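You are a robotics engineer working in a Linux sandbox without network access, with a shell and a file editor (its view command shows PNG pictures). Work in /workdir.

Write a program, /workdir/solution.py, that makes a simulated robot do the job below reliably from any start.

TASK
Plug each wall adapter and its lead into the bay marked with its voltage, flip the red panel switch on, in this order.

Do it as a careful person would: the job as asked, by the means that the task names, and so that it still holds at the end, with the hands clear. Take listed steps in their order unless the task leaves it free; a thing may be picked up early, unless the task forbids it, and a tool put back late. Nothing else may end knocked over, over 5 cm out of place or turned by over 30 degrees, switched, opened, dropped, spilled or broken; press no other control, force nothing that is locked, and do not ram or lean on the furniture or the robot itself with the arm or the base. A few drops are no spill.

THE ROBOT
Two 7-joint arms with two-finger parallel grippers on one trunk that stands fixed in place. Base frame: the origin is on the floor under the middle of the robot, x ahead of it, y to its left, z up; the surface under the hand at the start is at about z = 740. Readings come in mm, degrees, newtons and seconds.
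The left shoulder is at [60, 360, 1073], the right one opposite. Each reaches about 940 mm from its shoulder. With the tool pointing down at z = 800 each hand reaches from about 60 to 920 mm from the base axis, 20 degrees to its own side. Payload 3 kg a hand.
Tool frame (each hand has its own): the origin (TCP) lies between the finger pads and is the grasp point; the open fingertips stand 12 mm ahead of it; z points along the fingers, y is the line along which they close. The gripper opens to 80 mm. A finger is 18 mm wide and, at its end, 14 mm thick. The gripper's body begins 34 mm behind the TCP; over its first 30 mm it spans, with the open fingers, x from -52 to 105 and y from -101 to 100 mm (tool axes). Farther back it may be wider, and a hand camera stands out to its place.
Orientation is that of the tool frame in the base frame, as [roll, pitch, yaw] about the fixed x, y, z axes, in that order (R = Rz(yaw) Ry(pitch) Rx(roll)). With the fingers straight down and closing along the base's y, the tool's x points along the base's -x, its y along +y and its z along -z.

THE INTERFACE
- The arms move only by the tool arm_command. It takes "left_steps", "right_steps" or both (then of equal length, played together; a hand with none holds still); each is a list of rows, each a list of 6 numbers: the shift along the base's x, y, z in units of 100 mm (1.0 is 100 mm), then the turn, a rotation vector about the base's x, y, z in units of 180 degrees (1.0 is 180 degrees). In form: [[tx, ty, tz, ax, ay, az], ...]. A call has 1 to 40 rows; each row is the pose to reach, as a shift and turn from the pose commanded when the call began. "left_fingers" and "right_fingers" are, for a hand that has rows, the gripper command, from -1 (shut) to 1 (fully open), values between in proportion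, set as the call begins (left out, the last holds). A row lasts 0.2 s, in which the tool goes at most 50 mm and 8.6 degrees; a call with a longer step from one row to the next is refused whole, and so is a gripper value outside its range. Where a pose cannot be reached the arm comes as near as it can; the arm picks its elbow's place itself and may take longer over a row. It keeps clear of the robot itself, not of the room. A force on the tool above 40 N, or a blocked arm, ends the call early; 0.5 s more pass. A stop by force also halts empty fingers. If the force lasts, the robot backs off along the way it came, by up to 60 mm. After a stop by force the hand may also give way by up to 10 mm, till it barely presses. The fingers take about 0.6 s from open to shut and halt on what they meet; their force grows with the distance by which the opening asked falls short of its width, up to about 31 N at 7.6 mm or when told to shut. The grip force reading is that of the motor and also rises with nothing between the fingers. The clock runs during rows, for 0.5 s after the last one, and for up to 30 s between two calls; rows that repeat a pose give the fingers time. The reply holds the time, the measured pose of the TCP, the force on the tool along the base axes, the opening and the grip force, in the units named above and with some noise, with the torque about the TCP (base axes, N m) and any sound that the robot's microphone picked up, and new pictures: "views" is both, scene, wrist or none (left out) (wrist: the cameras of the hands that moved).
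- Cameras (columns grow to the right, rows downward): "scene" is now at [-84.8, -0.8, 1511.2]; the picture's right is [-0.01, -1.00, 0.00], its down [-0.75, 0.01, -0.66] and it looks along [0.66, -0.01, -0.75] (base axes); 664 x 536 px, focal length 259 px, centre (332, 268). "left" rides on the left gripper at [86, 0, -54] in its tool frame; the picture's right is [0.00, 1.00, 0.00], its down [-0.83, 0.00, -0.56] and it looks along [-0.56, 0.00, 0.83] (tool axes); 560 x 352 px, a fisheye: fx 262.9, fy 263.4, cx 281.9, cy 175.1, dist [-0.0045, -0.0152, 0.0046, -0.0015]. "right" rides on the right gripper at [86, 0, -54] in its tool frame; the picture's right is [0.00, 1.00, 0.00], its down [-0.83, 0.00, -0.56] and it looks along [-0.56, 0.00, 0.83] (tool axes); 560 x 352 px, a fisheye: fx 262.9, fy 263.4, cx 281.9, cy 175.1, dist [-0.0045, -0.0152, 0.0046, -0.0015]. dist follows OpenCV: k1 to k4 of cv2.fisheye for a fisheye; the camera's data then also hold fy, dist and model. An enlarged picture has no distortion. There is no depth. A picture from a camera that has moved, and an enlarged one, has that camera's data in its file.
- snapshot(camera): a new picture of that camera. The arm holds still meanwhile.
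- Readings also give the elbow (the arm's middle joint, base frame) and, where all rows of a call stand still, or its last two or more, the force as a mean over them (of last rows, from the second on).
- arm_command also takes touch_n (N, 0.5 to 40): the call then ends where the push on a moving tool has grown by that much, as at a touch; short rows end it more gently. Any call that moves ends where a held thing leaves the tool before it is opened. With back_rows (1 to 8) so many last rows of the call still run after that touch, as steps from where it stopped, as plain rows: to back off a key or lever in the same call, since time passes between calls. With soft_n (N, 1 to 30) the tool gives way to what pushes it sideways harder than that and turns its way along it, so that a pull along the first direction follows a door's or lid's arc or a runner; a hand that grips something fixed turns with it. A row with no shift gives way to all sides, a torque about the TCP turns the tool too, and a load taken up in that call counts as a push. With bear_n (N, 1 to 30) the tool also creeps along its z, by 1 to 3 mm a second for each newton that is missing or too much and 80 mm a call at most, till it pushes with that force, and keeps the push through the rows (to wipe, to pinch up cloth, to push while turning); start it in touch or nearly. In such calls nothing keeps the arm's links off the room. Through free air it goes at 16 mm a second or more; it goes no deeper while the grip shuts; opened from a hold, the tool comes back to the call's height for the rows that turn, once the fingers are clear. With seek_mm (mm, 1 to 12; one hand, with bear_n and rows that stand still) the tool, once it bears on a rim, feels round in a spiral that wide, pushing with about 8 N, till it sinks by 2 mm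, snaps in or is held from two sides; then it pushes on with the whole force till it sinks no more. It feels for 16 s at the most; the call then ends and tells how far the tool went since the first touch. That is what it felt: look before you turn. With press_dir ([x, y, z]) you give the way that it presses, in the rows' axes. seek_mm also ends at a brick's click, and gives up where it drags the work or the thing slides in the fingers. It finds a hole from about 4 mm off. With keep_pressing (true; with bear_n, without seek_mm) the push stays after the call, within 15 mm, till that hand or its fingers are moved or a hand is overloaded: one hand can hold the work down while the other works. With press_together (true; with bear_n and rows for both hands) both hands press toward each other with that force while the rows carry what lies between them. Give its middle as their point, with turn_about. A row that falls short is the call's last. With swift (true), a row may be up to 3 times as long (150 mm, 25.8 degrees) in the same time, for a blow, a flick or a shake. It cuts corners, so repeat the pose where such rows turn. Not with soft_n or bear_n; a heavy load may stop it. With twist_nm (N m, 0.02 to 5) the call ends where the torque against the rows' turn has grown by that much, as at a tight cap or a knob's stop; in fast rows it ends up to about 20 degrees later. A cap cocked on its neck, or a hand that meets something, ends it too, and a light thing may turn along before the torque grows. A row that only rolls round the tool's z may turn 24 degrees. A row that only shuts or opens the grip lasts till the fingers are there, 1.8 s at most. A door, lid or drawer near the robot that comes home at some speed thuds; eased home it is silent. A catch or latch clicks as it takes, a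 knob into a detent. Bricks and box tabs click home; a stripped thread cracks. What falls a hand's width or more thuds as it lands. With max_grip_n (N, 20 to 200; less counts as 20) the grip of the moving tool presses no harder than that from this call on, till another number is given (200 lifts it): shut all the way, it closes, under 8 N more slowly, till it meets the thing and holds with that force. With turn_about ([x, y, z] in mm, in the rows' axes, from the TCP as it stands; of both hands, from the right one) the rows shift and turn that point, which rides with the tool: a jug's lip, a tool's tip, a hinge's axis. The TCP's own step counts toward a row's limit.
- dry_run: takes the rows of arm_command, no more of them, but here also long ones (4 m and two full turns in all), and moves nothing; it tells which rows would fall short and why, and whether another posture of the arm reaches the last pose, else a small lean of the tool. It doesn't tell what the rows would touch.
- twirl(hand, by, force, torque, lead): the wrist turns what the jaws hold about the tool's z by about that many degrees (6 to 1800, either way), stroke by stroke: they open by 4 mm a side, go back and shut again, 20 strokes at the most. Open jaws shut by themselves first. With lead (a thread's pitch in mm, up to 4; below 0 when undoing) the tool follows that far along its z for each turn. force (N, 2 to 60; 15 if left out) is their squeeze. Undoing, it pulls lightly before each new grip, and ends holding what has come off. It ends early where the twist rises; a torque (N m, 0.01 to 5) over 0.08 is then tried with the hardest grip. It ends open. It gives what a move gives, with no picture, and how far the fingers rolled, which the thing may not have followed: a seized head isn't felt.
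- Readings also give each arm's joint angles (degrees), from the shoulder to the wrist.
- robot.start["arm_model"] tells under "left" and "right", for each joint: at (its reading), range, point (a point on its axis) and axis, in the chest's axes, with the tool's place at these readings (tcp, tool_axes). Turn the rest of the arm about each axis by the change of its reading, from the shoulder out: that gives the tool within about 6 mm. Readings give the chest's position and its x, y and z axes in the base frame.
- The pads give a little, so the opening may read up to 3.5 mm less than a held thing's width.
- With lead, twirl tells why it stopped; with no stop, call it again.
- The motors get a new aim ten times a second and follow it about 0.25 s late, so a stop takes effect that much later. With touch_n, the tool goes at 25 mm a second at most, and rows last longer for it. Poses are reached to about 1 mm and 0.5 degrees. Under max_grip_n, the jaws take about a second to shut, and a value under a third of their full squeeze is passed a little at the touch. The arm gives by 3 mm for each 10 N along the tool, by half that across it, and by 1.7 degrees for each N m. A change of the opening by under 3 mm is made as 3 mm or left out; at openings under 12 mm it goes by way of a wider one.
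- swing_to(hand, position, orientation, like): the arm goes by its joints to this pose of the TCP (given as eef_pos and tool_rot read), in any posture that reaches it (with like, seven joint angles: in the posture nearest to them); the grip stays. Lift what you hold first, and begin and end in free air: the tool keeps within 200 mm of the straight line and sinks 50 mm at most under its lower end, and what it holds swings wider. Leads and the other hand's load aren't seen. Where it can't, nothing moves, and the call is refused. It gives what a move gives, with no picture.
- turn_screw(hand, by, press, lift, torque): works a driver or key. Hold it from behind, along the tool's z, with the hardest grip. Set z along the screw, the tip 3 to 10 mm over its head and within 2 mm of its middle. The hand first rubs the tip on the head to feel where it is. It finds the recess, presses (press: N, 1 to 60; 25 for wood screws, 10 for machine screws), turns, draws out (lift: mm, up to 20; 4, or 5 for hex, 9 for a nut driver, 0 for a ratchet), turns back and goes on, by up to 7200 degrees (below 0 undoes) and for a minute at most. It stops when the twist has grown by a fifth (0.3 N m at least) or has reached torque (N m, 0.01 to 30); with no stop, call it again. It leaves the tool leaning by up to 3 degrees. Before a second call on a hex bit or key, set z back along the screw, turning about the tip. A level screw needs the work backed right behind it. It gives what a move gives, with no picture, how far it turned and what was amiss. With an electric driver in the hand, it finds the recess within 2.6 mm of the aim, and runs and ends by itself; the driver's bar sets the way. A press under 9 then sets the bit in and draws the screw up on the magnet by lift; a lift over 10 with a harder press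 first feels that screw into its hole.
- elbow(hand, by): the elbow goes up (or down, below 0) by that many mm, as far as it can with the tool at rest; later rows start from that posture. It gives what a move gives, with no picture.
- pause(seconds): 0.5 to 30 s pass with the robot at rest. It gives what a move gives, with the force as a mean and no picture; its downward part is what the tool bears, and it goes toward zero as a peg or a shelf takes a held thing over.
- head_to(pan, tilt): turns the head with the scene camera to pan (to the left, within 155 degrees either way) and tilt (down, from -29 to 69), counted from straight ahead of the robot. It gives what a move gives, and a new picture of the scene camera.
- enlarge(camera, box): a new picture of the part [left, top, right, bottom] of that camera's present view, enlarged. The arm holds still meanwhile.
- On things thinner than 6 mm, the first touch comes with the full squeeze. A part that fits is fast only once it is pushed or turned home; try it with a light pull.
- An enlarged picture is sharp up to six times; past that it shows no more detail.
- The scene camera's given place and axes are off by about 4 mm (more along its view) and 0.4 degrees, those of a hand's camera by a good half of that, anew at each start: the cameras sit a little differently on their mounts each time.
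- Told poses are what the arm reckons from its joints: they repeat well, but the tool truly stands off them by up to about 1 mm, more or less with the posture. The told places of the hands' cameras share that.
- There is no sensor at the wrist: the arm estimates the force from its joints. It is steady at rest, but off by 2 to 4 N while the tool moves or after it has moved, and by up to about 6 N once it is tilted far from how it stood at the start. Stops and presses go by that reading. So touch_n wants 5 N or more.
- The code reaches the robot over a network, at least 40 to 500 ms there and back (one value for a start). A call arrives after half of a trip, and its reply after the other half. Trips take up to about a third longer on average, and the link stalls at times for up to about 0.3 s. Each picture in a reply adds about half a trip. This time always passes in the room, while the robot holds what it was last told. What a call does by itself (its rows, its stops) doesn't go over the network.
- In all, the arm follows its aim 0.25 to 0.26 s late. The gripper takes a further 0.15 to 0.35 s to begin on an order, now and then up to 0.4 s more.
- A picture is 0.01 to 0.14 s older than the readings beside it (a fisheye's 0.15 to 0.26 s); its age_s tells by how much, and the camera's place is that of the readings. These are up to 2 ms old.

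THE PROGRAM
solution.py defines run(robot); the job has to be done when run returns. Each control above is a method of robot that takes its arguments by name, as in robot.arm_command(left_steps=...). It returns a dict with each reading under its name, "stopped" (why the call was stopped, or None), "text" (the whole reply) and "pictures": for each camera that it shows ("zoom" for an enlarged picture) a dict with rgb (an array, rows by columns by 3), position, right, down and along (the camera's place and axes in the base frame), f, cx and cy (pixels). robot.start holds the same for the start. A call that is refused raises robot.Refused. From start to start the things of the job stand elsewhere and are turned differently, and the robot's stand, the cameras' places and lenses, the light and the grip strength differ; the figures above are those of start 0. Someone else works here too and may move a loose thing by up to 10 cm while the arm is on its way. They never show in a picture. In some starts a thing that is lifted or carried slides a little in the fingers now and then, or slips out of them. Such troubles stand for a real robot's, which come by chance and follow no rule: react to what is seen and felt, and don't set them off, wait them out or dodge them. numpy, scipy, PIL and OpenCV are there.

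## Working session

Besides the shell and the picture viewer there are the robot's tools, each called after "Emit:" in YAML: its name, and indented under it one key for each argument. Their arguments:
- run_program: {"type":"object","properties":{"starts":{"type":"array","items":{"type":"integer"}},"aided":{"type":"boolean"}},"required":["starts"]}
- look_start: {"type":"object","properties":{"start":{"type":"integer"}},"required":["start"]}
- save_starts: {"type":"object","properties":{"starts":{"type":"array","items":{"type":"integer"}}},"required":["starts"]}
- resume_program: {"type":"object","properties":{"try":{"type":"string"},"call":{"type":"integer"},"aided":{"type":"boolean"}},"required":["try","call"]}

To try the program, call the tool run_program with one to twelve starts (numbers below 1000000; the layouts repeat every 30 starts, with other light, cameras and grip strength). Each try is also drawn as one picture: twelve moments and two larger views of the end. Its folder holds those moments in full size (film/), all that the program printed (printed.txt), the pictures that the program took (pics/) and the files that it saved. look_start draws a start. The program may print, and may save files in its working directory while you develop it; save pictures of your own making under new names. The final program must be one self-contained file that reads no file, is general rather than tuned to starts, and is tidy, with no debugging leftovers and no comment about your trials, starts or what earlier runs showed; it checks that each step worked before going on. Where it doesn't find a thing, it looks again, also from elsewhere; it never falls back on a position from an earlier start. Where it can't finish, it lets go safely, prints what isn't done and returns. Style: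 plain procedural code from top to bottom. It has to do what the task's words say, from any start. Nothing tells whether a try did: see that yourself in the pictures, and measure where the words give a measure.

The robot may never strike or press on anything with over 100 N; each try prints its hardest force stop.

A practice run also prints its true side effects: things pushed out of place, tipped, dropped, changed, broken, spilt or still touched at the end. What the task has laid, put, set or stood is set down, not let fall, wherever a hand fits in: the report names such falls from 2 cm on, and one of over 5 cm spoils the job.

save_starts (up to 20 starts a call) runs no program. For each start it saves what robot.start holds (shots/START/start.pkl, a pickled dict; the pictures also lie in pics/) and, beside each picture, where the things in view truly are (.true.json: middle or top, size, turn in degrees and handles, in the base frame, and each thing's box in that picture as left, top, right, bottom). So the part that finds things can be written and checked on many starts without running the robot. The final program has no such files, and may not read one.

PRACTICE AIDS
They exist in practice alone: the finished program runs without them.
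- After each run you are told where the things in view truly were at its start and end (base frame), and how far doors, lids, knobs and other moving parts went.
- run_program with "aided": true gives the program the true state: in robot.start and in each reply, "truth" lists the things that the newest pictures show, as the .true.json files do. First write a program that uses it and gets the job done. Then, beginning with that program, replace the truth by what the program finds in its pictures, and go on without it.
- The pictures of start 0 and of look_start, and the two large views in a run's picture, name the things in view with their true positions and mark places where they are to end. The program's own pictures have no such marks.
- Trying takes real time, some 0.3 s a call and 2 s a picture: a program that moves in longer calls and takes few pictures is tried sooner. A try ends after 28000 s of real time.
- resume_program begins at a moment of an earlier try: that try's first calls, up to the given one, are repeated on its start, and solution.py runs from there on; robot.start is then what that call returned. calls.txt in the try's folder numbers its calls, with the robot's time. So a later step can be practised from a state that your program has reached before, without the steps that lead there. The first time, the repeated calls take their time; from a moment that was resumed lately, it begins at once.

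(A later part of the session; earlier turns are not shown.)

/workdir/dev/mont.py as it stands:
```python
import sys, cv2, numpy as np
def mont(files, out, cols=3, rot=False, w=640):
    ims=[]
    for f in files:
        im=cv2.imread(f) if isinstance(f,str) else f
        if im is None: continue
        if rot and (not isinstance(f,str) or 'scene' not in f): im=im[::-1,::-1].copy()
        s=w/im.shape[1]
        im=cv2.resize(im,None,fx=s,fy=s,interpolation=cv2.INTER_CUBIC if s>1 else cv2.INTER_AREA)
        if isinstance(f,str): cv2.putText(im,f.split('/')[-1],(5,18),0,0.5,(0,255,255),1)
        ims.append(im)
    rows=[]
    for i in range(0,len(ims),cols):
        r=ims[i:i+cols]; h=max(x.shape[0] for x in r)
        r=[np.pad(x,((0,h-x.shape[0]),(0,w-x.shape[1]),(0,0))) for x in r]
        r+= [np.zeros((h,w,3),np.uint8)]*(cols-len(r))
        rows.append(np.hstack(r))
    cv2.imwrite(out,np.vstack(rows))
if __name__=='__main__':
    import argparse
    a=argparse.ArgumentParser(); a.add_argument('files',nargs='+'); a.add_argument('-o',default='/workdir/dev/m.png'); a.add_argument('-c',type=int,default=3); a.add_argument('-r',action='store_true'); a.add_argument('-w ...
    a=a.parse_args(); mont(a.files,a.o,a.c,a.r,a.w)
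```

```bash
cd /workdir && cut -c1-230 runs/008_start0/log.txt | head -130
```

```text
  1 enlarge {'camera': 'scene', 'box': [197, 228, 327, 326]} 
  2 enlarge {'camera': 'scene', 'box': [300, 227, 431, 325]} 
CAL ('(696.5 -238.0 0.0 y-0.1 l-0.0 r0.0)', array([ 0.  ,  0.02,  0.08, -0.01,  0.1 , -0.09]))
  3 t4 arm l (-109.6 440.1 879.9 y-179.8 l-19.9 r-0.1) F [3.2, 0.7, 0.3] w 80.0 q [17, 14, -3, 138, -28, 8, 41]  
  4 enlarge {'camera': 'left', 'box': [128, 160, 435, 250]} 
  5 t8 arm l (-130.7 439.9 949.6 y89.8 l0.1 r0.3) F [3.4, 1.1, 0.1] w 80.0 q [0, 6, 16, 129, -2, 44, -71]  
  6 t11 arm l (-159.9 440.2 850.5 y-0.1 l45.0 r-0.3) F [2.9, 0.3, 1.6] w 80.0 q [7, 14, 9, 138, -142, 21, -25]  
  7 enlarge {'camera': 'left', 'box': [102, 4, 460, 94]} 
CAL ('(693.6 -237.9 0.0 y0.1 l-0.0 r0.0)', array([ 2.35,  2.06, -0.68,  0.08, -0.01,  0.21]))
  8 t15 arm l (-100.1 660.5 1050.1 y0.2 l24.8 r-0.1) F [1.1, 0.3, 2.1] w 80.0 q [26, -11, -33, 141, -7, 23, -182]  
  9 t18 arm r (-110.1 139.4 880.1 y-180.0 l-20.1 r-0.2) F [-0.1, 3.2, 0.3] w 80.0 q [27, 19, -2, 130, -31, 14, 54]  
  10 enlarge {'camera': 'right', 'box': [129, 159, 436, 249]} 
  11 t21 arm r (-129.9 140.4 949.9 y-89.7 l0.3 r0.3) F [0.3, 2.0, -1.6] w 80.0 q [6, 13, 21, 121, -7, 46, -57]  
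  12 t25 arm r (-160.0 139.9 850.0 y-0.5 l44.9 r0.5) F [0.4, 0.6, 0.9] w 80.0 q [20, 19, 9, 133, -120, 25, -37]  
  13 enlarge {'camera': 'right', 'box': [103, 3, 462, 93]} 
CAL ('(692.8 -237.5 0.0 y-0.2 l-0.0 r0.0)', array([-0.06,  1.49, -4.12, -0.02,  0.1 ,  0.  ]))
  14 t28 arm r (-100.7 -80.0 1049.9 y-0.2 l25.0 r0.0) F [-0.3, 2.3, -1.2] w 80.0 q [16, -9, -11, 142, -10, 23, -167]  
  15 enlarge {'camera': 'scene', 'box': [197, 227, 328, 325]} 
  16 enlarge {'camera': 'scene', 'box': [301, 227, 431, 324]} 
SURVEY A19(-86.2 206.8 -23) A15(-92.7 44.1 -10) A12(-155.4 325.2 11) A9(-130.6 599.4 0) A5(-141.1 444.5 -14) P19(-90.0 148.0 -24) P15(-83.7 -14.4 -8) P12(-127.8 273.3 11) P9(-112.7 543.3 0) P5(-137.9 385.8 -16) 
JOB ('A5', (True,)) for 5
  17 t35 arm l (-150.2 447.1 820.0 y-14.7 l30.2 r0.3) F [1.2, 1.7, 0.9] w 53.0 q [12, 24, 9, 149, 16, -24, -191] {'left_fingers': 0.32499999999999996} 
  18 enlarge {'camera': 'left', 'box': [184, 99, 374, 319]} 
  19 t36 arm l (-150.7 447.6 793.2 y-14.6 l29.7 r0.1) F [2.0, 2.0, 2.2] w 53.0 q [15, 29, 5, 147, 10, -27, -186]  
  20 t38 arm l (-150.6 448.3 757.8 y-14.4 l30.2 r-0.3) F [2.7, 0.8, 0.7] w 53.0 q [14, 36, 5, 145, 8, -32, -185] {'touch_n': 9} 
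  21 t40 arm l (-150.7 447.4 757.5 y-14.3 l30.2 r-0.4) F [2.0, 1.9, 1.8] w 41.7 q [14, 36, 5, 145, 8, -32, -185] {'left_fingers': -1.0} 
  22 enlarge {'camera': 'left', 'box': [185, 130, 366, 352]} 
TAKEN A5 (-140.9 444.9 754.0 y-14.4 l-0.0 r0.0) grip (-10.2 0.7 3.5 y-0.0 l30.2 r-0.4)
  23 t44 arm l (-84.6 561.6 795.2 y-0.1 l30.1 r-0.0) F [3.0, 1.6, 1.0] w 41.7 q [6, 31, 0, 140, 8, -22, -182]  
  24 enlarge {'camera': 'left', 'box': [181, 124, 373, 352]} 
HOLD A5 grip (-10.0 0.4 3.5 y-0.0 l31.5 r-0.4)
  25 t46 arm l (-65.0 562.3 783.5 y0.3 l31.6 r-0.6) F [2.1, 1.1, 1.7] w 41.7 q [5, 35, 0, 136, 6, -23, -181]  
  26 t46 arm l (-63.7 561.0 783.3 y-0.2 l31.6 r-0.6) F [2.7, 2.8, -0.1] w 41.7 q [4, 35, 0, 136, 6, -23, -181]  
  27 t47 arm l (-64.4 560.9 782.9 y-0.2 l31.6 r-0.6) F [1.7, 1.3, -0.3] w 41.7 q [4, 35, 0, 136, 5, -23, -181]  
  28 t49 arm l (-54.1 561.5 783.0 y0.0 l30.9 r-0.0) F [1.0, 1.5, -0.1] w 41.7 q [6, 36, 0, 134, 7, -21, -181] {'touch_n': 14} 
  29 t51 arm l (-39.1 561.5 782.8 y-0.3 l31.1 r-0.2) F [-14.0, 3.6, 1.5] w 41.7 q [5, 37, 0, 131, 5, -19, -180] {'touch_n': 38} ['heard: snap']
  30 t52 pau l (-39.1 561.5 782.8 y-0.3 l31.1 r-0.2) F [-14.0, 3.4, 1.2] w 41.7 q [5, 37, 0, 131, 5, -19, -180] {'seconds': 0.5} 
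  31 t53 arm l (-39.1 561.5 782.9 y-0.3 l31.2 r-0.2) F [-7.5, 3.3, -0.7] w 41.7 q [5, 37, 0, 131, 5, -19, -180] {'touch_n': 38} 
  32 t55 arm l (-39.0 561.4 783.1 y-0.2 l31.1 r-0.3) F [2.4, 2.6, 3.0] w 52.7 q [5, 37, 0, 131, 5, -19, -180] {'left_fingers': 0.32499999999999996} 
  33 t56 arm l (-37.2 562.0 865.6 y-0.2 l31.8 r-0.3) F [2.6, 1.2, 0.7] w 52.7 q [8, 24, -3, 135, 4, -11, -179]  
  34 t59 arm l (-100.0 659.2 1050.8 y-0.2 l25.2 r0.0) F [2.1, 1.1, 0.7] w 52.7 q [-3, -9, -2, 141, 6, 22, -191]  
  35 enlarge {'camera': 'scene', 'box': [197, 227, 328, 325]} 
  36 enlarge {'camera': 'scene', 'box': [301, 227, 431, 324]} 
SURVEY A19(-86.2 206.7 -23) A15(-92.7 44.1 -10) A12(-155.4 325.3 11) A9(-130.7 599.5 0) A5*(-30.3 -0.0 0) P19(-91.5 148.5 -22) P15(-83.7 -14.5 -8) P12(-127.8 273.4 11) P9(-112.8 543.3 -0) P5(-137.9 384.0 -26) 
JOB ('P5', (True,)) for 5
  37 t65 arm l (-142.6 387.2 816.9 y-25.9 l24.7 r0.0) F [2.4, 1.8, 0.7] w 17.7 q [18, 24, 5, 143, 6, -12, -189] {'left_fingers': -0.55} 
  38 enlarge {'camera': 'left', 'box': [206, 133, 354, 285]} 
  39 t67 arm l (-142.3 385.9 789.4 y-27.7 l25.4 r-0.2) F [2.9, 1.5, 1.6] w 17.7 q [15, 30, 7, 141, 3, -16, -189]  
  40 t69 arm l (-142.0 387.3 755.2 y-28.3 l25.0 r0.2) F [2.7, 2.8, 4.1] w 17.7 q [16, 36, 6, 139, 2, -19, -189] {'touch_n': 9} 
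  41 t70 arm l (-142.2 386.9 755.2 y-28.3 l25.0 r0.2) F [1.0, 1.1, 4.4] w 9.6 q [16, 36, 6, 139, 2, -19, -189] {'left_fingers': -1.0} 
  42 enlarge {'camera': 'left', 'box': [229, 202, 321, 318]} 
TAKEN P5 (-137.3 384.3 745.6 y-27.9 l-0.0 r0.0) grip (-5.7 0.6 9.6 y0.2 l25.0 r0.2)
  43 t74 arm l (-78.4 510.3 791.3 y0.3 l24.7 r0.4) F [0.9, 2.2, 2.1] w 9.7 q [20, 31, -8, 136, 11, -11, -176]  
  44 enlarge {'camera': 'left', 'box': [225, 196, 331, 321]} 
HOLD P5 grip (0.4 0.4 20.2 y-0.0 l17.8 r0.2)
  45 t76 arm l (-27.1 509.1 800.0 y0.0 l17.7 r0.1) F [3.0, 0.5, 0.7] w 9.7 q [19, 33, -9, 123, 12, 5, -178]  
  46 t78 arm l (-24.2 509.0 799.6 y-0.1 l17.6 r0.2) F [0.9, 0.2, -0.3] w 9.7 q [19, 33, -9, 123, 11, 6, -178] {'touch_n': 14} ["stopped in row 4 (left hand): the force on the tool changed by as much as was asked; the commanded pos
  47 t79 arm l (-26.3 509.6 802.8 y-0.1 l18.2 r0.2) F [2.5, 1.0, 0.1] w 9.7 q [19, 33, -9, 124, 11, 5, -178]  
  48 t80 arm l (-27.7 509.6 801.5 y-0.1 l17.6 r0.2) F [2.3, 3.4, 0.9] w 9.7 q [19, 33, -9, 124, 11, 5, -178]  
  49 t81 arm l (-24.2 509.7 801.3 y-0.1 l17.6 r0.2) F [0.7, 2.0, 1.5] w 9.7 q [19, 33, -9, 123, 10, 6, -178] {'touch_n': 14} ["stopped in row 4 (left hand): the force on the tool changed by as much as was asked; the commanded pose
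  50 t82 arm l (-26.3 509.3 799.3 y-0.1 l18.1 r0.2) F [3.4, 2.1, 0.9] w 9.7 q [19, 33, -9, 123, 11, 5, -178]  
  51 t83 arm l (-27.8 509.6 797.9 y-0.1 l17.6 r0.2) F [4.2, 1.4, 2.0] w 9.7 q [19, 33, -9, 123, 10, 5, -178]  
  52 t84 arm l (-24.2 509.1 798.5 y-0.1 l17.4 r0.2) F [2.9, 0.6, 0.7] w 9.7 q [19, 34, -9, 123, 10, 6, -177] {'touch_n': 14} ["stopped in row 4 (left hand): the force on the tool changed by as much as was asked; the commanded pose
  53 t85 arm l (-27.0 510.7 800.6 y-0.1 l18.3 r0.2) F [3.0, 1.8, 0.1] w 9.7 q [19, 33, -8, 124, 10, 4, -177]  
  54 t86 arm l (-26.8 510.8 800.6 y0.0 l17.8 r-0.3) F [2.8, 1.6, -0.6] w 9.7 q [17, 33, -7, 124, 10, 5, -178]  
  55 t88 arm l (-24.3 510.2 799.1 y-0.1 l17.6 r0.2) F [1.7, 0.1, 1.8] w 9.7 q [18, 33, -8, 123, 9, 6, -177] {'touch_n': 14} ["stopped in row 4 (left hand): the force on the tool changed by as much as was asked; the commanded pose 
  56 t89 arm l (-26.7 508.4 801.3 y-0.1 l18.1 r0.2) F [3.4, 1.0, 1.5] w 9.7 q [19, 33, -9, 124, 9, 5, -177]  
  57 t90 arm l (-26.8 508.5 800.1 y-0.1 l17.6 r0.2) F [2.7, 1.6, 0.2] w 9.7 q [19, 33, -8, 123, 9, 5, -177]  
  58 t91 arm l (-24.1 507.9 799.7 y-0.2 l17.5 r0.2) F [1.4, 1.0, 0.4] w 9.7 q [18, 33, -8, 123, 9, 6, -176] {'touch_n': 14} ["stopped in row 4 (left hand): the force on the tool changed by as much as was asked; the commanded pose 
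!! the plug for bay 5 from the switch: it didn't find the socket
  59 t93 arm l (-35.7 508.1 800.1 y-0.1 l17.6 r0.2) F [2.5, 0.8, 1.0] w 9.7 q [19, 32, -8, 125, 9, 4, -176] {'touch_n': 30} 
SPOT (-180.0 378.0 745.6 y0.0 l-0.0 r0.0)
  60 t96 arm l (-179.9 378.2 800.0 y0.0 l18.0 r0.1) F [2.1, 2.1, 1.0] w 9.7 q [56, 26, -22, 143, 20, -2, -164]  
  61 t98 arm l (-179.9 378.2 766.7 y0.0 l18.1 r0.1) F [2.6, 1.2, 1.8] w 9.7 q [49, 31, -16, 141, 19, -7, -163] {'touch_n': 8} 
  62 t99 arm l (-179.9 378.2 766.3 y0.0 l17.5 r0.1) F [2.1, 2.0, 1.1] w 17.7 q [49, 31, -16, 141, 19, -6, -163] {'left_fingers': -0.55} 
  63 t101 arm l (-179.1 378.6 864.9 y-0.2 l17.7 r0.5) F [2.5, 2.2, 1.1] w 17.7 q [73, 16, -43, 146, 10, 6, -157]  
  64 t104 arm l (-100.2 660.1 1050.0 y0.1 l24.9 r-0.2) F [2.0, -0.3, 0.8] w 17.7 q [65, -29, -72, 138, -46, 32, -154]  
  65 enlarge {'camera': 'scene', 'box': [197, 227, 328, 325]} 
  66 enlarge {'camera': 'scene', 'box': [301, 227, 431, 324]} 
SURVEY A19(-86.2 206.7 -23) A15(-92.8 44.1 -10) A12(-155.4 325.3 11) A9(-130.6 599.4 -0) A5*(-30.2 -0.1 0) P19(-90.0 148.0 -24) P15(-83.7 -14.5 -9) P12(-127.8 273.3 11) P9(-111.3 543.2 -0) P5(-172.6 375.0 -39) 
JOB ('P5', (True,)) for 5
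  67 t110 arm l (-176.7 377.1 817.0 y-38.7 l25.2 r0.2) F [1.4, 1.0, 2.8] w 17.7 q [142, -38, -130, 134, -104, 13, -116] {'left_fingers': -0.55} 
  68 enlarge {'camera': 'left', 'box': [204, 136, 351, 288]} 
  69 t112 arm l (-176.1 380.9 789.2 y-39.2 l25.1 r-0.0) F [2.0, 1.2, 1.7] w 17.7 q [140, -46, -129, 133, -111, 17, -115]  
  70 t114 arm l (-177.0 378.9 755.0 y-38.7 l25.1 r0.0) F [2.3, 3.1, 2.3] w 17.7 q [141, -52, -131, 130, -118, 20, -111] {'touch_n': 9} 
  71 t115 arm l (-177.0 378.9 755.1 y-38.7 l25.0 r0.0) F [3.1, 3.1, 2.6] w 9.9 q [141, -52, -131, 130, -118, 20, -111] {'left_fingers': -1.0} 
  72 enlarge {'camera': 'left', 'box': [228, 202, 321, 318]} 
TAKEN P5 (-172.2 375.7 745.6 y-38.8 l-0.0 r0.0) grip (-5.9 0.9 9.5 y0.4 l25.0 r0.0)
  73 t119 arm l (-78.6 509.3 791.7 y0.6 l24.9 r-0.3) F [0.9, 0.6, 0.8] w 9.3 q [131, -47, -129, 125, -105, 29, -95]  
  74 enlarge {'camera': 'left', 'box': [226, 196, 332, 321]} 
HOLD P5 grip (2.2 0.1 20.0 y0.1 l14.4 r0.1)
  75 t121 arm l (-25.5 509.4 800.0 y0.0 l14.4 r0.4) F [2.4, 2.2, -0.5] w 9.3 q [134, -53, -126, 115, -79, 38, -121]  
  76 t122 arm l (-23.5 509.2 799.9 y0.2 l14.1 r0.0) F [0.5, 1.2, -0.7] w 9.3 q [134, -53, -126, 114, -78, 38, -121] {'touch_n': 14} ["stopped in row 4 (left hand): the force on the tool changed by as much as was asked; the command
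  77 t123 arm l (-25.2 509.1 802.2 y0.2 l14.7 r-0.0) F [2.7, 3.2, 1.5] w 9.3 q [134, -53, -126, 115, -79, 38, -121]  
  78 t124 arm l (-25.1 508.9 801.1 y0.2 l14.6 r-0.0) F [2.9, 1.3, 2.2] w 9.3 q [134, -53, -126, 115, -79, 38, -121]  
  79 t126 arm l (-23.4 509.0 801.1 y-0.3 l13.7 r0.1) F [0.8, 2.5, -0.6] w 9.3 q [134, -53, -125, 114, -78, 39, -122] {'touch_n': 14} ["stopped in row 4 (left hand): the force on the tool changed by as much as was asked; the comman
  80 t127 arm l (-24.5 509.1 799.0 y0.3 l15.0 r0.1) F [1.5, 0.9, 2.8] w 9.3 q [134, -53, -126, 115, -80, 37, -120]  
  81 t128 arm l (-25.6 509.4 798.2 y-0.2 l14.5 r0.1) F [1.8, 0.6, 2.4] w 9.3 q [134, -53, -126, 115, -79, 38, -121]  
  82 t129 arm l (-23.7 508.8 798.2 y-0.2 l14.4 r0.2) F [1.5, 1.4, 1.1] w 9.3 q [134, -53, -126, 114, -79, 38, -121] {'touch_n': 14} ["stopped in row 4 (left hand): the force on the tool changed by as much as was asked; the command
  83 t130 arm l (-24.9 510.1 799.9 y0.2 l14.4 r0.2) F [2.9, 1.9, 0.6] w 9.3 q [134, -53, -125, 114, -79, 38, -121]  
  84 t131 arm l (-25.6 511.0 800.1 y0.3 l14.4 r0.2) F [3.7, 1.3, 1.7] w 9.3 q [134, -53, -125, 115, -79, 38, -121]  
  85 t132 arm l (-23.6 510.8 799.7 y0.0 l14.2 r-0.0) F [-2.4, 0.3, 1.3] w 9.3 q [133, -54, -125, 114, -79, 38, -122] {'touch_n': 14} ["stopped in row 4 (left hand): the force on the tool changed by as much as was asked; the comman
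  86 t133 arm l (-24.6 507.7 799.7 y0.0 l14.7 r-0.0) F [2.0, 2.1, 0.6] w 9.3 q [134, -53, -125, 114, -79, 38, -121]  
  87 t134 arm l (-25.5 507.8 799.8 y0.0 l14.2 r0.0) F [2.8, 3.0, 0.5] w 9.3 q [134, -53, -125, 114, -79, 38, -121]  
  88 t136 arm l (-23.4 507.5 800.5 y0.2 l14.2 r-0.0) F [0.2, 1.7, 1.0] w 9.3 q [134, -54, -125, 114, -79, 39, -121] {'touch_n': 14} ["stopped in row 4 (left hand): the force on the tool changed by as much as was asked; the command
!! the plug for bay 5 from the switch: it didn't find the socket
  89 t137 arm l (-35.3 507.7 800.2 y0.2 l14.3 r0.0) F [3.1, 0.3, 0.4] w 9.3 q [133, -53, -125, 116, -80, 38, -120] {'touch_n': 30} 
SPOT (-150.0 378.0 745.6 y0.0 l-0.0 r0.0)
  90 t140 arm l (-147.5 377.2 800.7 y-0.3 l14.7 r0.1) F [2.4, -0.3, 1.9] w 9.3 q [141, -47, -121, 129, -87, 39, -95]  
  91 t143 arm l (-147.9 378.5 765.3 y0.2 l14.2 r0.1) F [2.1, 1.2, 0.6] w 9.3 q [144, -51, -125, 127, -92, 39, -92] {'touch_n': 8} 
  92 t144 arm l (-148.0 378.5 765.2 y0.2 l14.2 r0.1) F [2.1, 1.2, 0.8] w 18.4 q [144, -51, -125, 127, -92, 39, -92] {'left_fingers': -0.55} 
  93 t145 arm l (-148.4 379.1 865.9 y0.2 l14.2 r0.1) F [3.2, 0.6, 0.8] w 18.4 q [133, -40, -111, 132, -76, 42, -102]  
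  94 t148 arm l (-99.6 659.7 1049.6 y0.4 l24.9 r-0.1) F [0.9, 0.5, 2.2] w 18.4 q [74, -45, -76, 136, -64, 45, -143]  
  95 enlarge {'camera': 'scene', 'box': [197, 227, 328, 325]} 
  96 enlarge {'camera': 'scene', 'box': [301, 227, 431, 324]} 
SURVEY A19(-86.2 206.7 -23) A15(-92.8 44.1 -10) A12(-155.4 325.3 11) A9(-130.6 599.4 -0) A5*(-30.2 -0.1 0) P19(-91.7 148.6 -22) P15(-83.7 -14.4 -9) P12(-127.8 273.4 11) P9(-111.3 543.2 0) P5(-143.2 376.1 -15) 
JOB ('L5', (False,)) for 5
  97 t155 arm l (-253.3 375.7 894.8 y-0.3 l25.1 r0.1) F [2.4, 0.2, 0.4] w 79.8 q [112, -11, -88, 152, -81, 20, -82] {'left_fingers': 1.0} 
  98 enlarge {'camera': 'left', 'box': [186, 52, 371, 272]} 
  99 t159 arm l (-177.5 388.1 786.8 y-21.6 l-0.1 r0.0) F [1.3, 2.5, 2.4] w 13.8 q [141, -47, -122, 130, -66, 42, -133] {'left_fingers': -0.65} 
  100 t161 arm l (-177.0 389.1 752.3 y-21.5 l0.1 r-0.0) F [1.7, 1.6, 3.3] w 13.6 q [144, -51, -126, 127, -71, 41, -130] {'touch_n': 8} 
  101 t162 arm l (-177.2 389.1 752.3 y-21.2 l-0.0 r-0.1) F [3.1, 1.1, -0.3] w 10.6 q [144, -51, -126, 127, -71, 41, -130] {'left_fingers': -1.0} ['stops so far: 1, the hardest at 40 N', 'stopped in row 1 (left hand): the force on 
!! the lead for bay 5 from the switch: the fingers shut to 10.6 mm
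  102 t163 arm l (-177.2 389.2 752.3 y-21.2 l-0.0 r-0.1) F [3.5, 1.1, -0.7] w 13.8 q [144, -51, -126, 127, -71, 41, -130] {'left_fingers': -0.65} ['stops so far: 1, the hardest at 40 N']
  103 t164 arm l (-177.6 389.7 865.3 y-21.1 l-0.0 r-0.1) F [2.7, 1.3, -0.6] w 13.9 q [131, -41, -108, 133, -56, 48, -138]  ['stops so far: 1, the hardest at 40 N']
  104 t168 arm l (-100.2 659.4 1049.7 y0.1 l25.0 r0.1) F [2.3, 0.7, 0.8] w 13.9 q [71, -40, -76, 136, -60, 41, -146]  ['stops so far: 1, the hardest at 40 N']
  105 enlarge {'camera': 'scene', 'box': [197, 227, 328, 325]} 
  106 enlarge {'camera': 'scene', 'box': [301, 227, 431, 324]} 
SURVEY A19(-86.2 206.7 -23) A15(-92.7 44.1 -10) A12(-155.4 325.3 11) A9(-130.7 599.4 0) A5*(-30.3 -0.1 0) P19(-90.0 148.0 -24) P15(-83.7 -14.5 -8) P12(-127.9 273.4 11) P9(-113.2 543.3 -0) P5(-142.9 375.6 -19) 
JOB ('P5', (True,)) for 5
```

View /workdir/runs/008_start0/film.png

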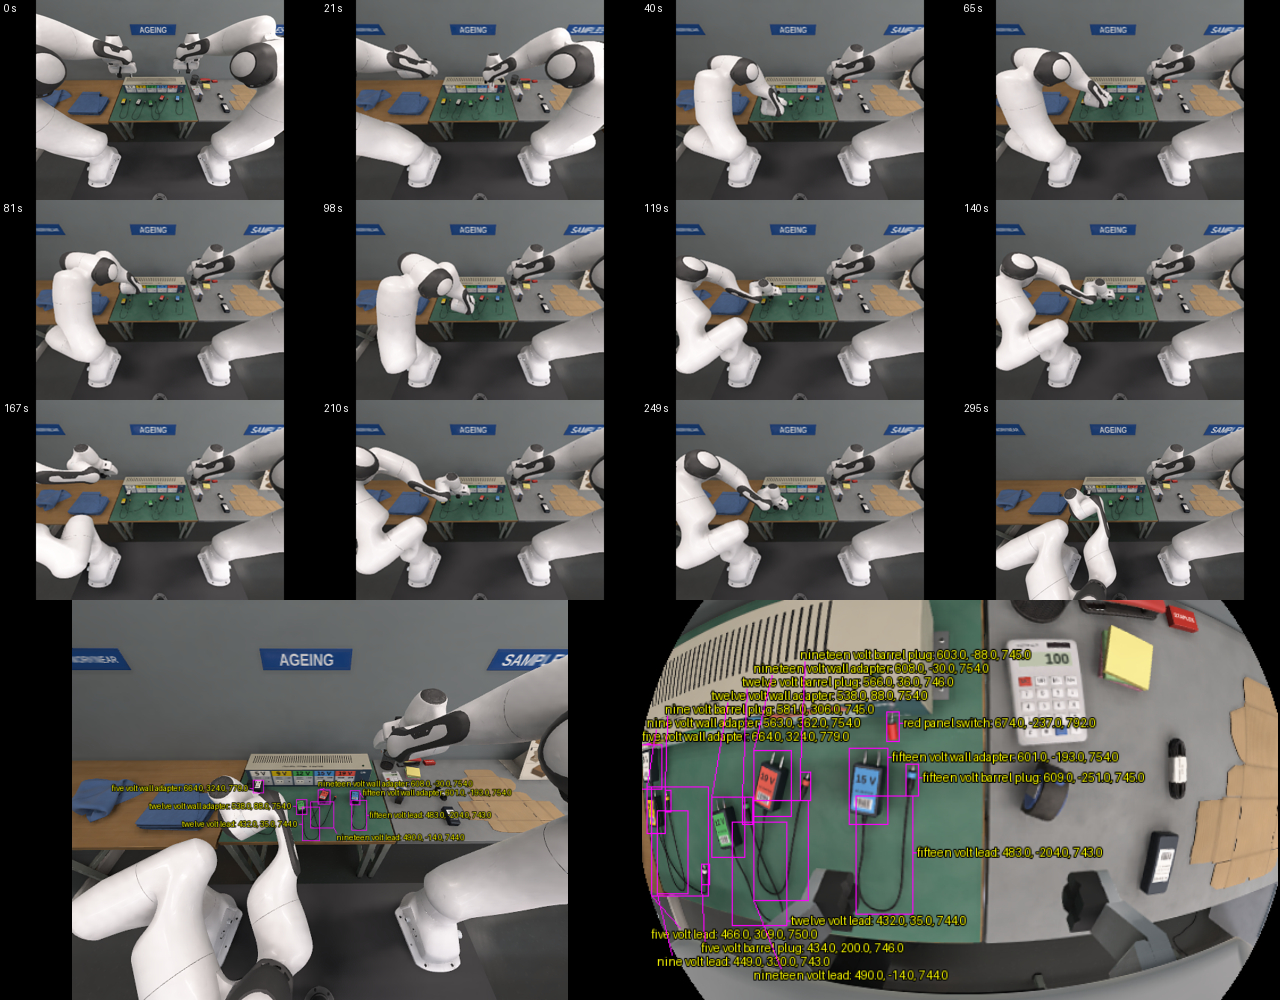

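```bash
cd /workdir && ls runs/008_start0/pics | head -40; cat runs/008_start0/calls.txt | head -5; ls runs/008_start0; cut -c1-200 runs/008_start3/log.txt | sed -n 18,120p
```

```text
000_left.json
000_left.png
000_right.json
000_right.png
000_scene.json
000_scene.png
001_zoom.json
001_zoom.png
002_zoom.json
002_zoom.png
004_zoom.json
004_zoom.png
008_zoom.json
008_zoom.png
012_zoom.json
012_zoom.png
016_zoom.json
016_zoom.png
019_zoom.json
019_zoom.png
020_zoom.json
020_zoom.png
023_zoom.json
023_zoom.png
028_zoom.json
028_zoom.png
030_zoom.json
030_zoom.png
044_zoom.json
044_zoom.png
045_zoom.json
045_zoom.png
048_zoom.json
048_zoom.png
052_zoom.json
052_zoom.png
055_zoom.json
055_zoom.png
082_zoom.json
082_zoom.png
1 1.2 s enlarge
2 1.6 s enlarge
3 4.0 s arm_command
4 4.2 s enlarge
5 7.8 s arm_command
calls.txt
film
film.png
log.txt
pics
printed.txt
solution.py
states.pkl
  15 enlarge {'camera': 'scene', 'box': [201, 204, 361, 335]} 
  16 enlarge {'camera': 'scene', 'box': [305, 221, 468, 365]} 
SURVEY A19(-99.7 207.5 24) A15(-104.0 45.6 13) A12(-89.0 333.4 -5) A9(-102.3 594.9 19) A5(-99.9 448.3 -10) P19(-62.0 163.2 23) P15(-74.6 -4.9 13) P12(-76.0 276.1 -4) P9(-66.2 547.8 20) P5(-92.2 389.9 
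JOB ('P12', (False,)) for 12
  17 t35 arm l (-81.4 277.4 816.4 y-3.5 l25.0 r0.2) F [-2.4, -0.3, -0.7] w 18.1 q [-32, 38, 50, 129, -99, 30, -85] {'left_fingers': -0.55} 
  18 enlarge {'camera': 'left', 'box': [212, 138, 357, 288]} 
  19 t37 arm l (-81.5 276.3 789.6 y-5.9 l25.0 r0.2) F [-2.0, 0.0, 1.2] w 18.1 q [-29, 42, 48, 127, -104, 29, -84]  
  20 t39 arm l (-81.1 276.4 755.0 y-5.4 l25.1 r-0.1) F [-5.5, 1.2, 5.3] w 18.2 q [-27, 47, 44, 125, -111, 30, -79] {'touch_n': 9} 
  21 t40 arm l (-81.1 276.5 755.1 y-4.9 l25.1 r-0.1) F [-2.8, 0.0, 0.7] w 9.5 q [-27, 47, 44, 125, -110, 31, -79] {'left_fingers': -1.0} 
  22 enlarge {'camera': 'left', 'box': [237, 207, 327, 319]} 
TAKEN P12 (-75.5 276.2 745.6 y-5.3 l-0.0 r0.0) grip (-5.6 -0.6 9.5 y0.6 l25.1 r-0.1)
SPOT (-150.0 276.0 745.6 y0.0 l-0.0 r0.0)
  23 t43 arm l (-155.1 276.1 791.9 y0.4 l25.3 r-0.4) F [-1.1, -0.5, -0.2] w 9.4 q [-31, 36, 52, 139, -109, 33, -67]  
  24 t45 arm l (-155.9 274.7 755.9 y0.3 l25.1 r0.1) F [-2.4, -0.1, 1.0] w 9.4 q [-28, 42, 48, 136, -115, 36, -63] {'touch_n': 8} 
  25 t46 arm l (-156.0 274.6 755.0 y0.8 l25.1 r0.1) F [-1.5, 0.3, 0.1] w 18.3 q [-28, 42, 48, 136, -115, 36, -63] {'left_fingers': -0.55} 
  26 t48 arm l (-155.5 274.8 865.6 y0.8 l25.0 r0.1) F [-1.3, 0.1, -0.1] w 18.3 q [-40, 21, 62, 143, -90, 26, -79]  
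  27 t52 arm l (-100.0 660.6 1049.3 y0.1 l24.8 r-0.2) F [-1.4, 0.1, -1.0] w 18.3 q [-5, -13, -13, 144, 12, 25, -209]  
  28 enlarge {'camera': 'scene', 'box': [201, 204, 361, 335]} 
  29 enlarge {'camera': 'scene', 'box': [305, 221, 468, 365]} 
SURVEY A19(-99.7 207.6 24) A15(-104.0 45.7 13) A12(-89.1 333.4 -5) A9(-102.3 594.9 19) A5(-100.0 448.3 -10) P19(-61.9 163.3 23) P15(-74.5 -4.8 13) P12(-148.9 274.5 8) P9(-66.2 547.9 19) P5(-92.5 390.0
JOB ('A12', (True,)) for 12
  30 t59 arm l (-98.9 333.3 822.0 y-4.8 l30.0 r0.2) F [-0.5, -0.6, 1.7] w 53.3 q [-3, 22, 14, 132, -119, 9, -58] {'left_fingers': 0.32499999999999996} 
  31 enlarge {'camera': 'left', 'box': [188, 104, 373, 317]} 
  32 t60 arm l (-99.3 335.1 791.4 y-4.8 l30.0 r0.2) F [-2.4, -0.4, 1.3] w 53.3 q [-4, 27, 16, 130, -126, 11, -52]  
  33 t62 arm l (-99.3 335.0 758.5 y-4.0 l30.0 r-0.3) F [-3.6, 0.0, 0.6] w 53.3 q [-6, 33, 18, 127, -132, 15, -47] {'touch_n': 9} 
  34 t64 arm l (-99.2 334.7 758.5 y-4.0 l30.0 r-0.3) F [-3.3, -0.1, 0.5] w 41.7 q [-6, 33, 18, 127, -132, 15, -47] {'left_fingers': -1.0} 
  35 enlarge {'camera': 'left', 'box': [196, 140, 369, 352]} 
TAKEN A12 (-89.2 333.9 754.0 y-4.4 l-0.0 r0.0) grip (-10.0 -0.6 4.5 y0.6 l30.0 r-0.3)
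  36 t66 arm l (-85.4 336.4 795.7 y0.5 l30.0 r-0.3) F [-2.2, -0.6, -1.3] w 41.7 q [-3, 27, 15, 129, -119, 12, -54]  
  37 enlarge {'camera': 'left', 'box': [190, 134, 374, 352]} 
HOLD A12 grip (-10.2 -1.3 5.7 y0.8 l30.7 r-0.3)
  38 t68 arm l (-63.9 335.5 786.2 y0.9 l30.6 r-0.2) F [-2.1, 0.0, 0.5] w 41.7 q [-2, 31, 14, 125, -118, 13, -55]  
  39 t68 arm l (-64.9 336.1 784.9 y0.9 l30.5 r-0.2) F [-2.2, -0.4, -0.2] w 41.7 q [-2, 31, 14, 125, -118, 13, -55]  
  40 t69 arm l (-64.7 335.0 785.9 y0.5 l31.1 r-0.4) F [-2.1, -0.5, -0.6] w 41.7 q [-3, 31, 15, 125, -120, 13, -54]  
  41 t71 arm l (-54.0 336.3 784.2 y1.0 l30.5 r-0.4) F [-3.8, -0.2, -3.1] w 41.7 q [-2, 32, 13, 123, -117, 12, -57] {'touch_n': 14} 
  42 t73 arm l (-39.5 336.2 784.7 y1.1 l30.0 r-0.3) F [-18.8, 3.5, -5.7] w 41.7 q [-1, 33, 12, 121, -112, 11, -62] {'touch_n': 38} ['heard: snap']
  43 t74 pau l (-39.5 336.2 784.7 y1.0 l30.0 r-0.3) F [-18.7, 3.1, -5.8] w 41.7 q [-1, 33, 12, 121, -112, 11, -62] {'seconds': 0.5} 
  44 t75 arm l (-39.4 336.2 784.7 y1.0 l30.1 r-0.3) F [-12.8, 2.9, -6.9] w 41.7 q [-1, 33, 12, 121, -112, 11, -62] {'touch_n': 38} 
  45 t77 arm l (-39.4 336.2 784.8 y1.0 l30.1 r-0.2) F [-3.6, -0.8, -0.4] w 52.6 q [-1, 33, 12, 121, -112, 11, -62] {'left_fingers': 0.32499999999999996} 
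  46 t78 arm l (-37.4 335.4 867.2 y0.9 l30.7 r0.0) F [-2.4, 0.0, -1.7] w 52.6 q [0, 21, 10, 128, -90, 8, -83]  
  47 t82 arm l (-99.2 660.0 1049.7 y-0.2 l25.6 r-0.4) F [-1.8, -0.7, -0.5] w 52.6 q [0, -13, -18, 145, 11, 24, -209]  
  48 enlarge {'camera': 'scene', 'box': [201, 204, 361, 335]} 
  49 enlarge {'camera': 'scene', 'box': [305, 221, 468, 365]} 
SURVEY A19(-99.7 207.5 24) A15(-104.0 45.6 13) A12*(-29.2 -0.2 0) A9(-102.4 595.0 19) A5(-100.0 448.4 -10) P19(-60.0 164.1 22) P15(-74.7 -5.0 13) P12(-148.6 273.1 10) P9(-66.3 547.9 19) P5(-92.4 390.0
JOB ('P12', (True,)) for 12
  50 t88 arm l (-154.4 271.5 817.4 y10.6 l24.9 r0.1) F [-0.7, -0.2, 0.9] w 17.7 q [-23, 26, 47, 139, -95, 30, -63] {'left_fingers': -0.55} 
  51 enlarge {'camera': 'left', 'box': [209, 137, 354, 286]} 
  52 t90 arm l (-153.7 272.9 789.2 y8.3 l25.0 r0.1) F [-1.8, -1.0, 0.9] w 17.7 q [-21, 31, 44, 137, -102, 31, -60]  
  53 t92 arm l (-153.7 273.8 755.0 y8.3 l24.9 r0.1) F [-2.8, -1.0, -0.3] w 17.7 q [-19, 38, 42, 135, -109, 34, -56] {'touch_n': 9} ['stops so far: 1, the hardest at 40 N', 'stopped in row 1 (left hand
  54 t93 arm l (-153.7 273.7 755.1 y8.4 l24.9 r0.1) F [-2.6, -1.6, -0.1] w 9.4 q [-19, 38, 42, 135, -109, 34, -56] {'left_fingers': -1.0} ['stops so far: 1, the hardest at 40 N']
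  55 enlarge {'camera': 'left', 'box': [241, 208, 331, 319]} 
TAKEN P12 (-148.2 273.3 745.6 y8.3 l-0.0 r0.0) grip (-5.0 -0.4 9.5 y1.0 l24.9 r0.1)
  56 t96 arm l (-77.3 284.3 792.4 y1.2 l24.9 r0.2) F [-2.0, -0.9, -0.9] w 9.4 q [-22, 37, 41, 127, -100, 27, -77]  ['stops so far: 1, the hardest at 40 N']
  57 enlarge {'camera': 'left', 'box': [232, 203, 333, 323]} 
HOLD P12 grip (-0.5 0.3 35.4 y-0.2 l40.8 r-0.4)
  58 t98 arm l (-28.3 285.3 814.3 y-0.3 l40.7 r-0.6) F [-2.7, -0.1, -0.2] w 9.4 q [-21, 37, 40, 123, -124, 30, -58]  ['stops so far: 1, the hardest at 40 N']
  59 t99 arm l (-28.3 285.1 815.8 y-0.4 l40.7 r-0.6) F [-2.8, -0.2, -0.3] w 9.4 q [-21, 37, 40, 123, -124, 30, -58]  ['stops so far: 1, the hardest at 40 N']
  60 t100 arm l (-27.6 285.3 815.8 y-0.0 l41.2 r-0.4) F [-3.4, 0.1, -0.6] w 9.4 q [-21, 37, 40, 123, -124, 31, -57]  ['stops so far: 1, the hardest at 40 N']
  61 t101 arm l (-27.2 285.0 815.6 y-0.3 l40.8 r-0.0) F [-5.1, -0.1, -0.8] w 9.4 q [-21, 37, 40, 123, -123, 31, -58] {'touch_n': 14} ['stops so far: 1, the hardest at 40 N', "stopped in row 4 (left ha
  62 t102 arm l (-27.3 285.2 817.3 y-0.4 l40.9 r-0.4) F [-3.4, -0.4, -0.1] w 9.4 q [-21, 37, 40, 123, -124, 30, -58]  ['stops so far: 1, the hardest at 40 N']
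  63 t103 arm l (-28.7 285.8 816.1 y-0.4 l40.8 r-0.4) F [-2.6, -0.2, 0.0] w 9.4 q [-21, 37, 40, 123, -124, 30, -58]  ['stops so far: 1, the hardest at 40 N']
  64 t104 arm l (-27.3 284.9 816.9 y0.1 l40.8 r-0.4) F [-5.1, 0.0, -0.1] w 9.4 q [-20, 37, 40, 123, -123, 30, -58] {'touch_n': 14} ['stops so far: 1, the hardest at 40 N', "stopped in row 4 (left hand
  65 t105 arm l (-27.5 286.1 814.0 y-0.3 l40.8 r-0.4) F [-3.3, -0.6, 1.2] w 9.4 q [-21, 37, 40, 123, -124, 30, -58]  ['stops so far: 1, the hardest at 40 N']
  66 t106 arm l (-27.8 286.1 814.1 y-0.4 l40.8 r-0.4) F [-3.9, -0.5, 1.3] w 9.4 q [-21, 37, 40, 123, -124, 30, -58]  ['stops so far: 1, the hardest at 40 N']
  67 t108 arm l (-27.4 284.5 813.3 y-0.4 l40.8 r-0.4) F [-5.5, -1.3, 0.9] w 9.0 q [-20, 37, 39, 122, -124, 30, -58] {'touch_n': 14} ['stops so far: 1, the hardest at 40 N', "stopped in row 4 (left han
  68 t108 arm l (-28.2 287.5 815.7 y-0.0 l40.7 r-0.5) F [-7.1, -2.1, 0.3] w 9.1 q [-20, 37, 39, 123, -124, 30, -57]  ['stops so far: 1, the hardest at 40 N']
  69 t109 arm l (-28.1 287.2 815.7 y0.1 l40.7 r-0.4) F [-8.0, -1.3, -0.3] w 9.1 q [-20, 37, 39, 123, -124, 30, -58]  ['stops so far: 1, the hardest at 40 N']
  70 t111 arm l (-26.3 286.7 815.2 y-0.1 l40.8 r-0.4) F [-5.7, -0.2, 0.7] w 9.1 q [-20, 37, 39, 123, -124, 30, -58] {'touch_n': 14} ['stops so far: 1, the hardest at 40 N', "stopped in row 4 (left han
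  71 t112 arm l (-27.8 284.6 816.2 y-0.2 l41.3 r-0.2) F [-3.0, -0.2, 0.0] w 9.1 q [-20, 37, 39, 123, -124, 30, -57]  ['stops so far: 1, the hardest at 40 N']
  72 t112 arm l (-28.2 282.6 814.9 y-0.6 l40.8 r-0.4) F [-3.4, 0.4, 0.2] w 9.1 q [-20, 37, 39, 123, -124, 30, -58]  ['stops so far: 1, the hardest at 40 N']
  73 t114 arm l (-26.2 283.0 814.6 y-0.2 l40.5 r-0.5) F [-5.3, -0.4, 0.6] w 9.2 q [-20, 37, 39, 122, -123, 30, -58] {'touch_n': 14} ['stops so far: 1, the hardest at 40 N', "stopped in row 4 (left han
!! the plug for bay 3 from the switch: it didn't find the socket
  74 t115 arm l (-37.9 283.7 814.8 y-0.2 l40.5 r-0.6) F [-2.8, 0.1, 0.6] w 9.2 q [-20, 36, 39, 124, -124, 30, -56] {'touch_n': 30} ['stops so far: 1, the hardest at 40 N']
SPOT (-150.0 300.0 745.6 y0.0 l-0.0 r0.0)
  75 t118 arm l (-150.5 299.7 815.7 y-0.3 l41.1 r-0.5) F [-3.3, -0.6, -0.2] w 9.2 q [-24, 24, 46, 143, -132, 34, -39]  ['stops so far: 1, the hardest at 40 N']
  76 t120 arm l (-150.7 300.3 781.3 y-0.1 l40.8 r-0.3) F [-2.6, -0.1, 0.1] w 9.2 q [-22, 31, 43, 142, -136, 38, -38] {'touch_n': 8} ['stops so far: 1, the hardest at 40 N']
  77 t121 arm l (-150.5 300.3 780.9 y-0.1 l40.8 r-0.2) F [-2.8, -0.4, 0.2] w 18.2 q [-22, 31, 43, 142, -136, 38, -38] {'left_fingers': -0.55} ['stops so far: 1, the hardest at 40 N']
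  78 t123 arm l (-150.8 300.6 864.4 y-0.0 l40.6 r-0.3) F [-2.8, -0.3, 0.0] w 18.2 q [-25, 13, 47, 145, -124, 24, -43]  ['stops so far: 1, the hardest at 40 N']
  79 t127 arm l (-100.4 659.8 1051.3 y-0.3 l25.4 r0.1) F [-1.7, -0.4, -1.0] w 18.2 q [-124, 47, 106, 140, -59, 42, -160]  ['stops so far: 1, the hardest at 40 N']
  80 enlarge {'camera': 'scene', 'box': [201, 204, 361, 335]} 
  81 enlarge {'camera': 'scene', 'box': [305, 221, 468, 365]} 
SURVEY A19(-99.7 207.6 24) A15(-104.0 45.7 13) A12*(-29.2 -0.2 0) A9(-102.4 595.0 19) A5(-100.0 448.4 -10) P19(-60.0 164.2 22) P15(-74.6 -4.8 13) P12(-123.4 288.3 19) P9(-66.3 547.9 20) P5(-92.4 390.0
JOB ('P12', (True,)) for 12
  82 t133 arm l (-128.0 287.0 816.4 y18.9 l24.7 r-0.1) F [0.0, -0.5, 0.9] w 18.2 q [-107, -28, 134, 144, -24, -1, -103] {'left_fingers': -0.55} ['stops so far: 1, the hardest at 40 N']
  83 enlarge {'camera': 'left', 'box': [210, 138, 355, 288]} 
  84 t135 arm l (-127.6 285.9 788.8 y20.9 l25.1 r-0.1) F [-1.6, 0.0, 0.7] w 18.2 q [-108, -33, 136, 143, -22, -3, -100]  ['stops so far: 1, the hardest at 40 N']
  85 t137 arm l (-128.0 286.3 754.9 y21.3 l25.1 r0.1) F [-2.1, 0.2, -0.2] w 18.2 q [-111, -39, 140, 140, -21, -7, -98] {'touch_n': 9} ['stops so far: 1, the hardest at 40 N']
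  86 t138 arm l (-128.0 286.4 755.1 y21.3 l25.1 r0.1) F [-2.3, 0.1, 0.0] w 9.8 q [-111, -39, 140, 140, -21, -7, -98] {'left_fingers': -1.0} ['stops so far: 1, the hardest at 40 N']
  87 enlarge {'camera': 'left', 'box': [238, 207, 328, 318]} 
TAKEN P12 (-122.6 288.5 745.6 y21.1 l-0.0 r0.0) grip (-5.1 -0.3 9.5 y-2.1 l25.1 r0.1)
  88 t141 arm l (-77.3 285.6 792.0 y-2.5 l24.9 r0.3) F [-2.4, -1.0, -0.2] w 9.8 q [-130, -33, 148, 134, -43, -10, -112]  ['stops so far: 1, the hardest at 40 N']
  89 enlarge {'camera': 'left', 'box': [228, 202, 329, 324]} 
HOLD P12 grip (-2.3 -1.1 40.9 y2.8 l44.9 r1.1)
  90 t144 arm l (-29.7 283.2 820.7 y3.0 l45.0 r0.9) F [-3.9, 0.1, -0.1] w 9.8 q [-102, -54, 123, 134, -18, -26, -108]  ['stops so far: 1, the hardest at 40 N']
  91 t144 arm l (-29.9 284.1 821.7 y3.0 l45.1 r0.9) F [-2.9, -0.6, 0.3] w 9.8 q [-102, -54, 123, 134, -18, -26, -108]  ['stops so far: 1, the hardest at 40 N']
  92 t145 arm l (-29.9 284.1 820.2 y3.0 l45.1 r0.9) F [-2.9, -0.6, 1.1] w 9.8 q [-102, -54, 123, 134, -18, -26, -108]  ['stops so far: 1, the hardest at 40 N']
  93 t147 arm l (-27.3 282.7 820.6 y2.6 l44.5 r1.4) F [-6.6, -1.2, 1.6] w 9.8 q [-102, -53, 123, 133, -19, -25, -108] {'touch_n': 14} ['stops so far: 1, the hardest at 40 N', "stopped in row 4 (left h
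  94 t148 arm l (-28.8 284.8 822.8 y2.4 l45.1 r0.9) F [-4.2, -1.1, 1.1] w 9.8 q [-102, -54, 123, 134, -19, -26, -108]  ['stops so far: 1, the hardest at 40 N']
  95 t149 arm l (-29.9 284.5 822.3 y3.0 l45.1 r0.9) F [-3.6, -0.9, 1.2] w 9.8 q [-101, -54, 123, 134, -19, -26, -108]  ['stops so far: 1, the hardest at 40 N']
  96 t150 arm l (-26.9 283.2 822.2 y2.6 l44.5 r1.3) F [-5.4, 0.5, 1.6] w 9.8 q [-102, -53, 123, 133, -20, -25, -107] {'touch_n': 14} ['stops so far: 1, the hardest at 40 N', "stopped in row 4 (left ha
  97 t151 arm l (-29.8 284.6 819.6 y3.0 l45.1 r0.8) F [-2.8, 0.4, 0.9] w 9.8 q [-102, -55, 123, 134, -19, -26, -107]  ['stops so far: 1, the hardest at 40 N']
  98 t152 arm l (-29.2 282.8 819.5 y2.6 l44.6 r1.3) F [-3.1, 1.0, 1.4] w 9.8 q [-102, -54, 123, 134, -19, -25, -107]  ['stops so far: 1, the hardest at 40 N']
  99 t153 arm l (-27.0 283.9 819.3 y2.6 l44.8 r1.3) F [-5.4, 1.2, 2.2] w 9.8 q [-102, -54, 123, 133, -20, -25, -107] {'touch_n': 14} ['stops so far: 1, the hardest at 40 N', "stopped in row 4 (left ha
```

```bash
cd /workdir && ls runs/008_start3/pics | grep png | tr '\n' ' '; python3 dev/mont.py runs/008_start0/pics/{023,028,030,048,052,055}_zoom.png -c 3 -w 520 -o dev/m.png
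```

```text
000_left.png 000_right.png 000_scene.png 001_zoom.png 002_zoom.png 004_zoom.png 008_zoom.png 012_zoom.png 016_zoom.png 019_zoom.png 020_zoom.png 023_zoom.png 027_zoom.png 035_zoom.png 036_zoom.png 039_zoom.png 044_zoom.png 046_zoom.png 060_zoom.png 061_zoom.png 064_zoom.png 068_zoom.png 071_zoom.png 099_zoom.png 100_zoom.png 102_zoom.png 107_zoom.png 109_zoom.png 
```

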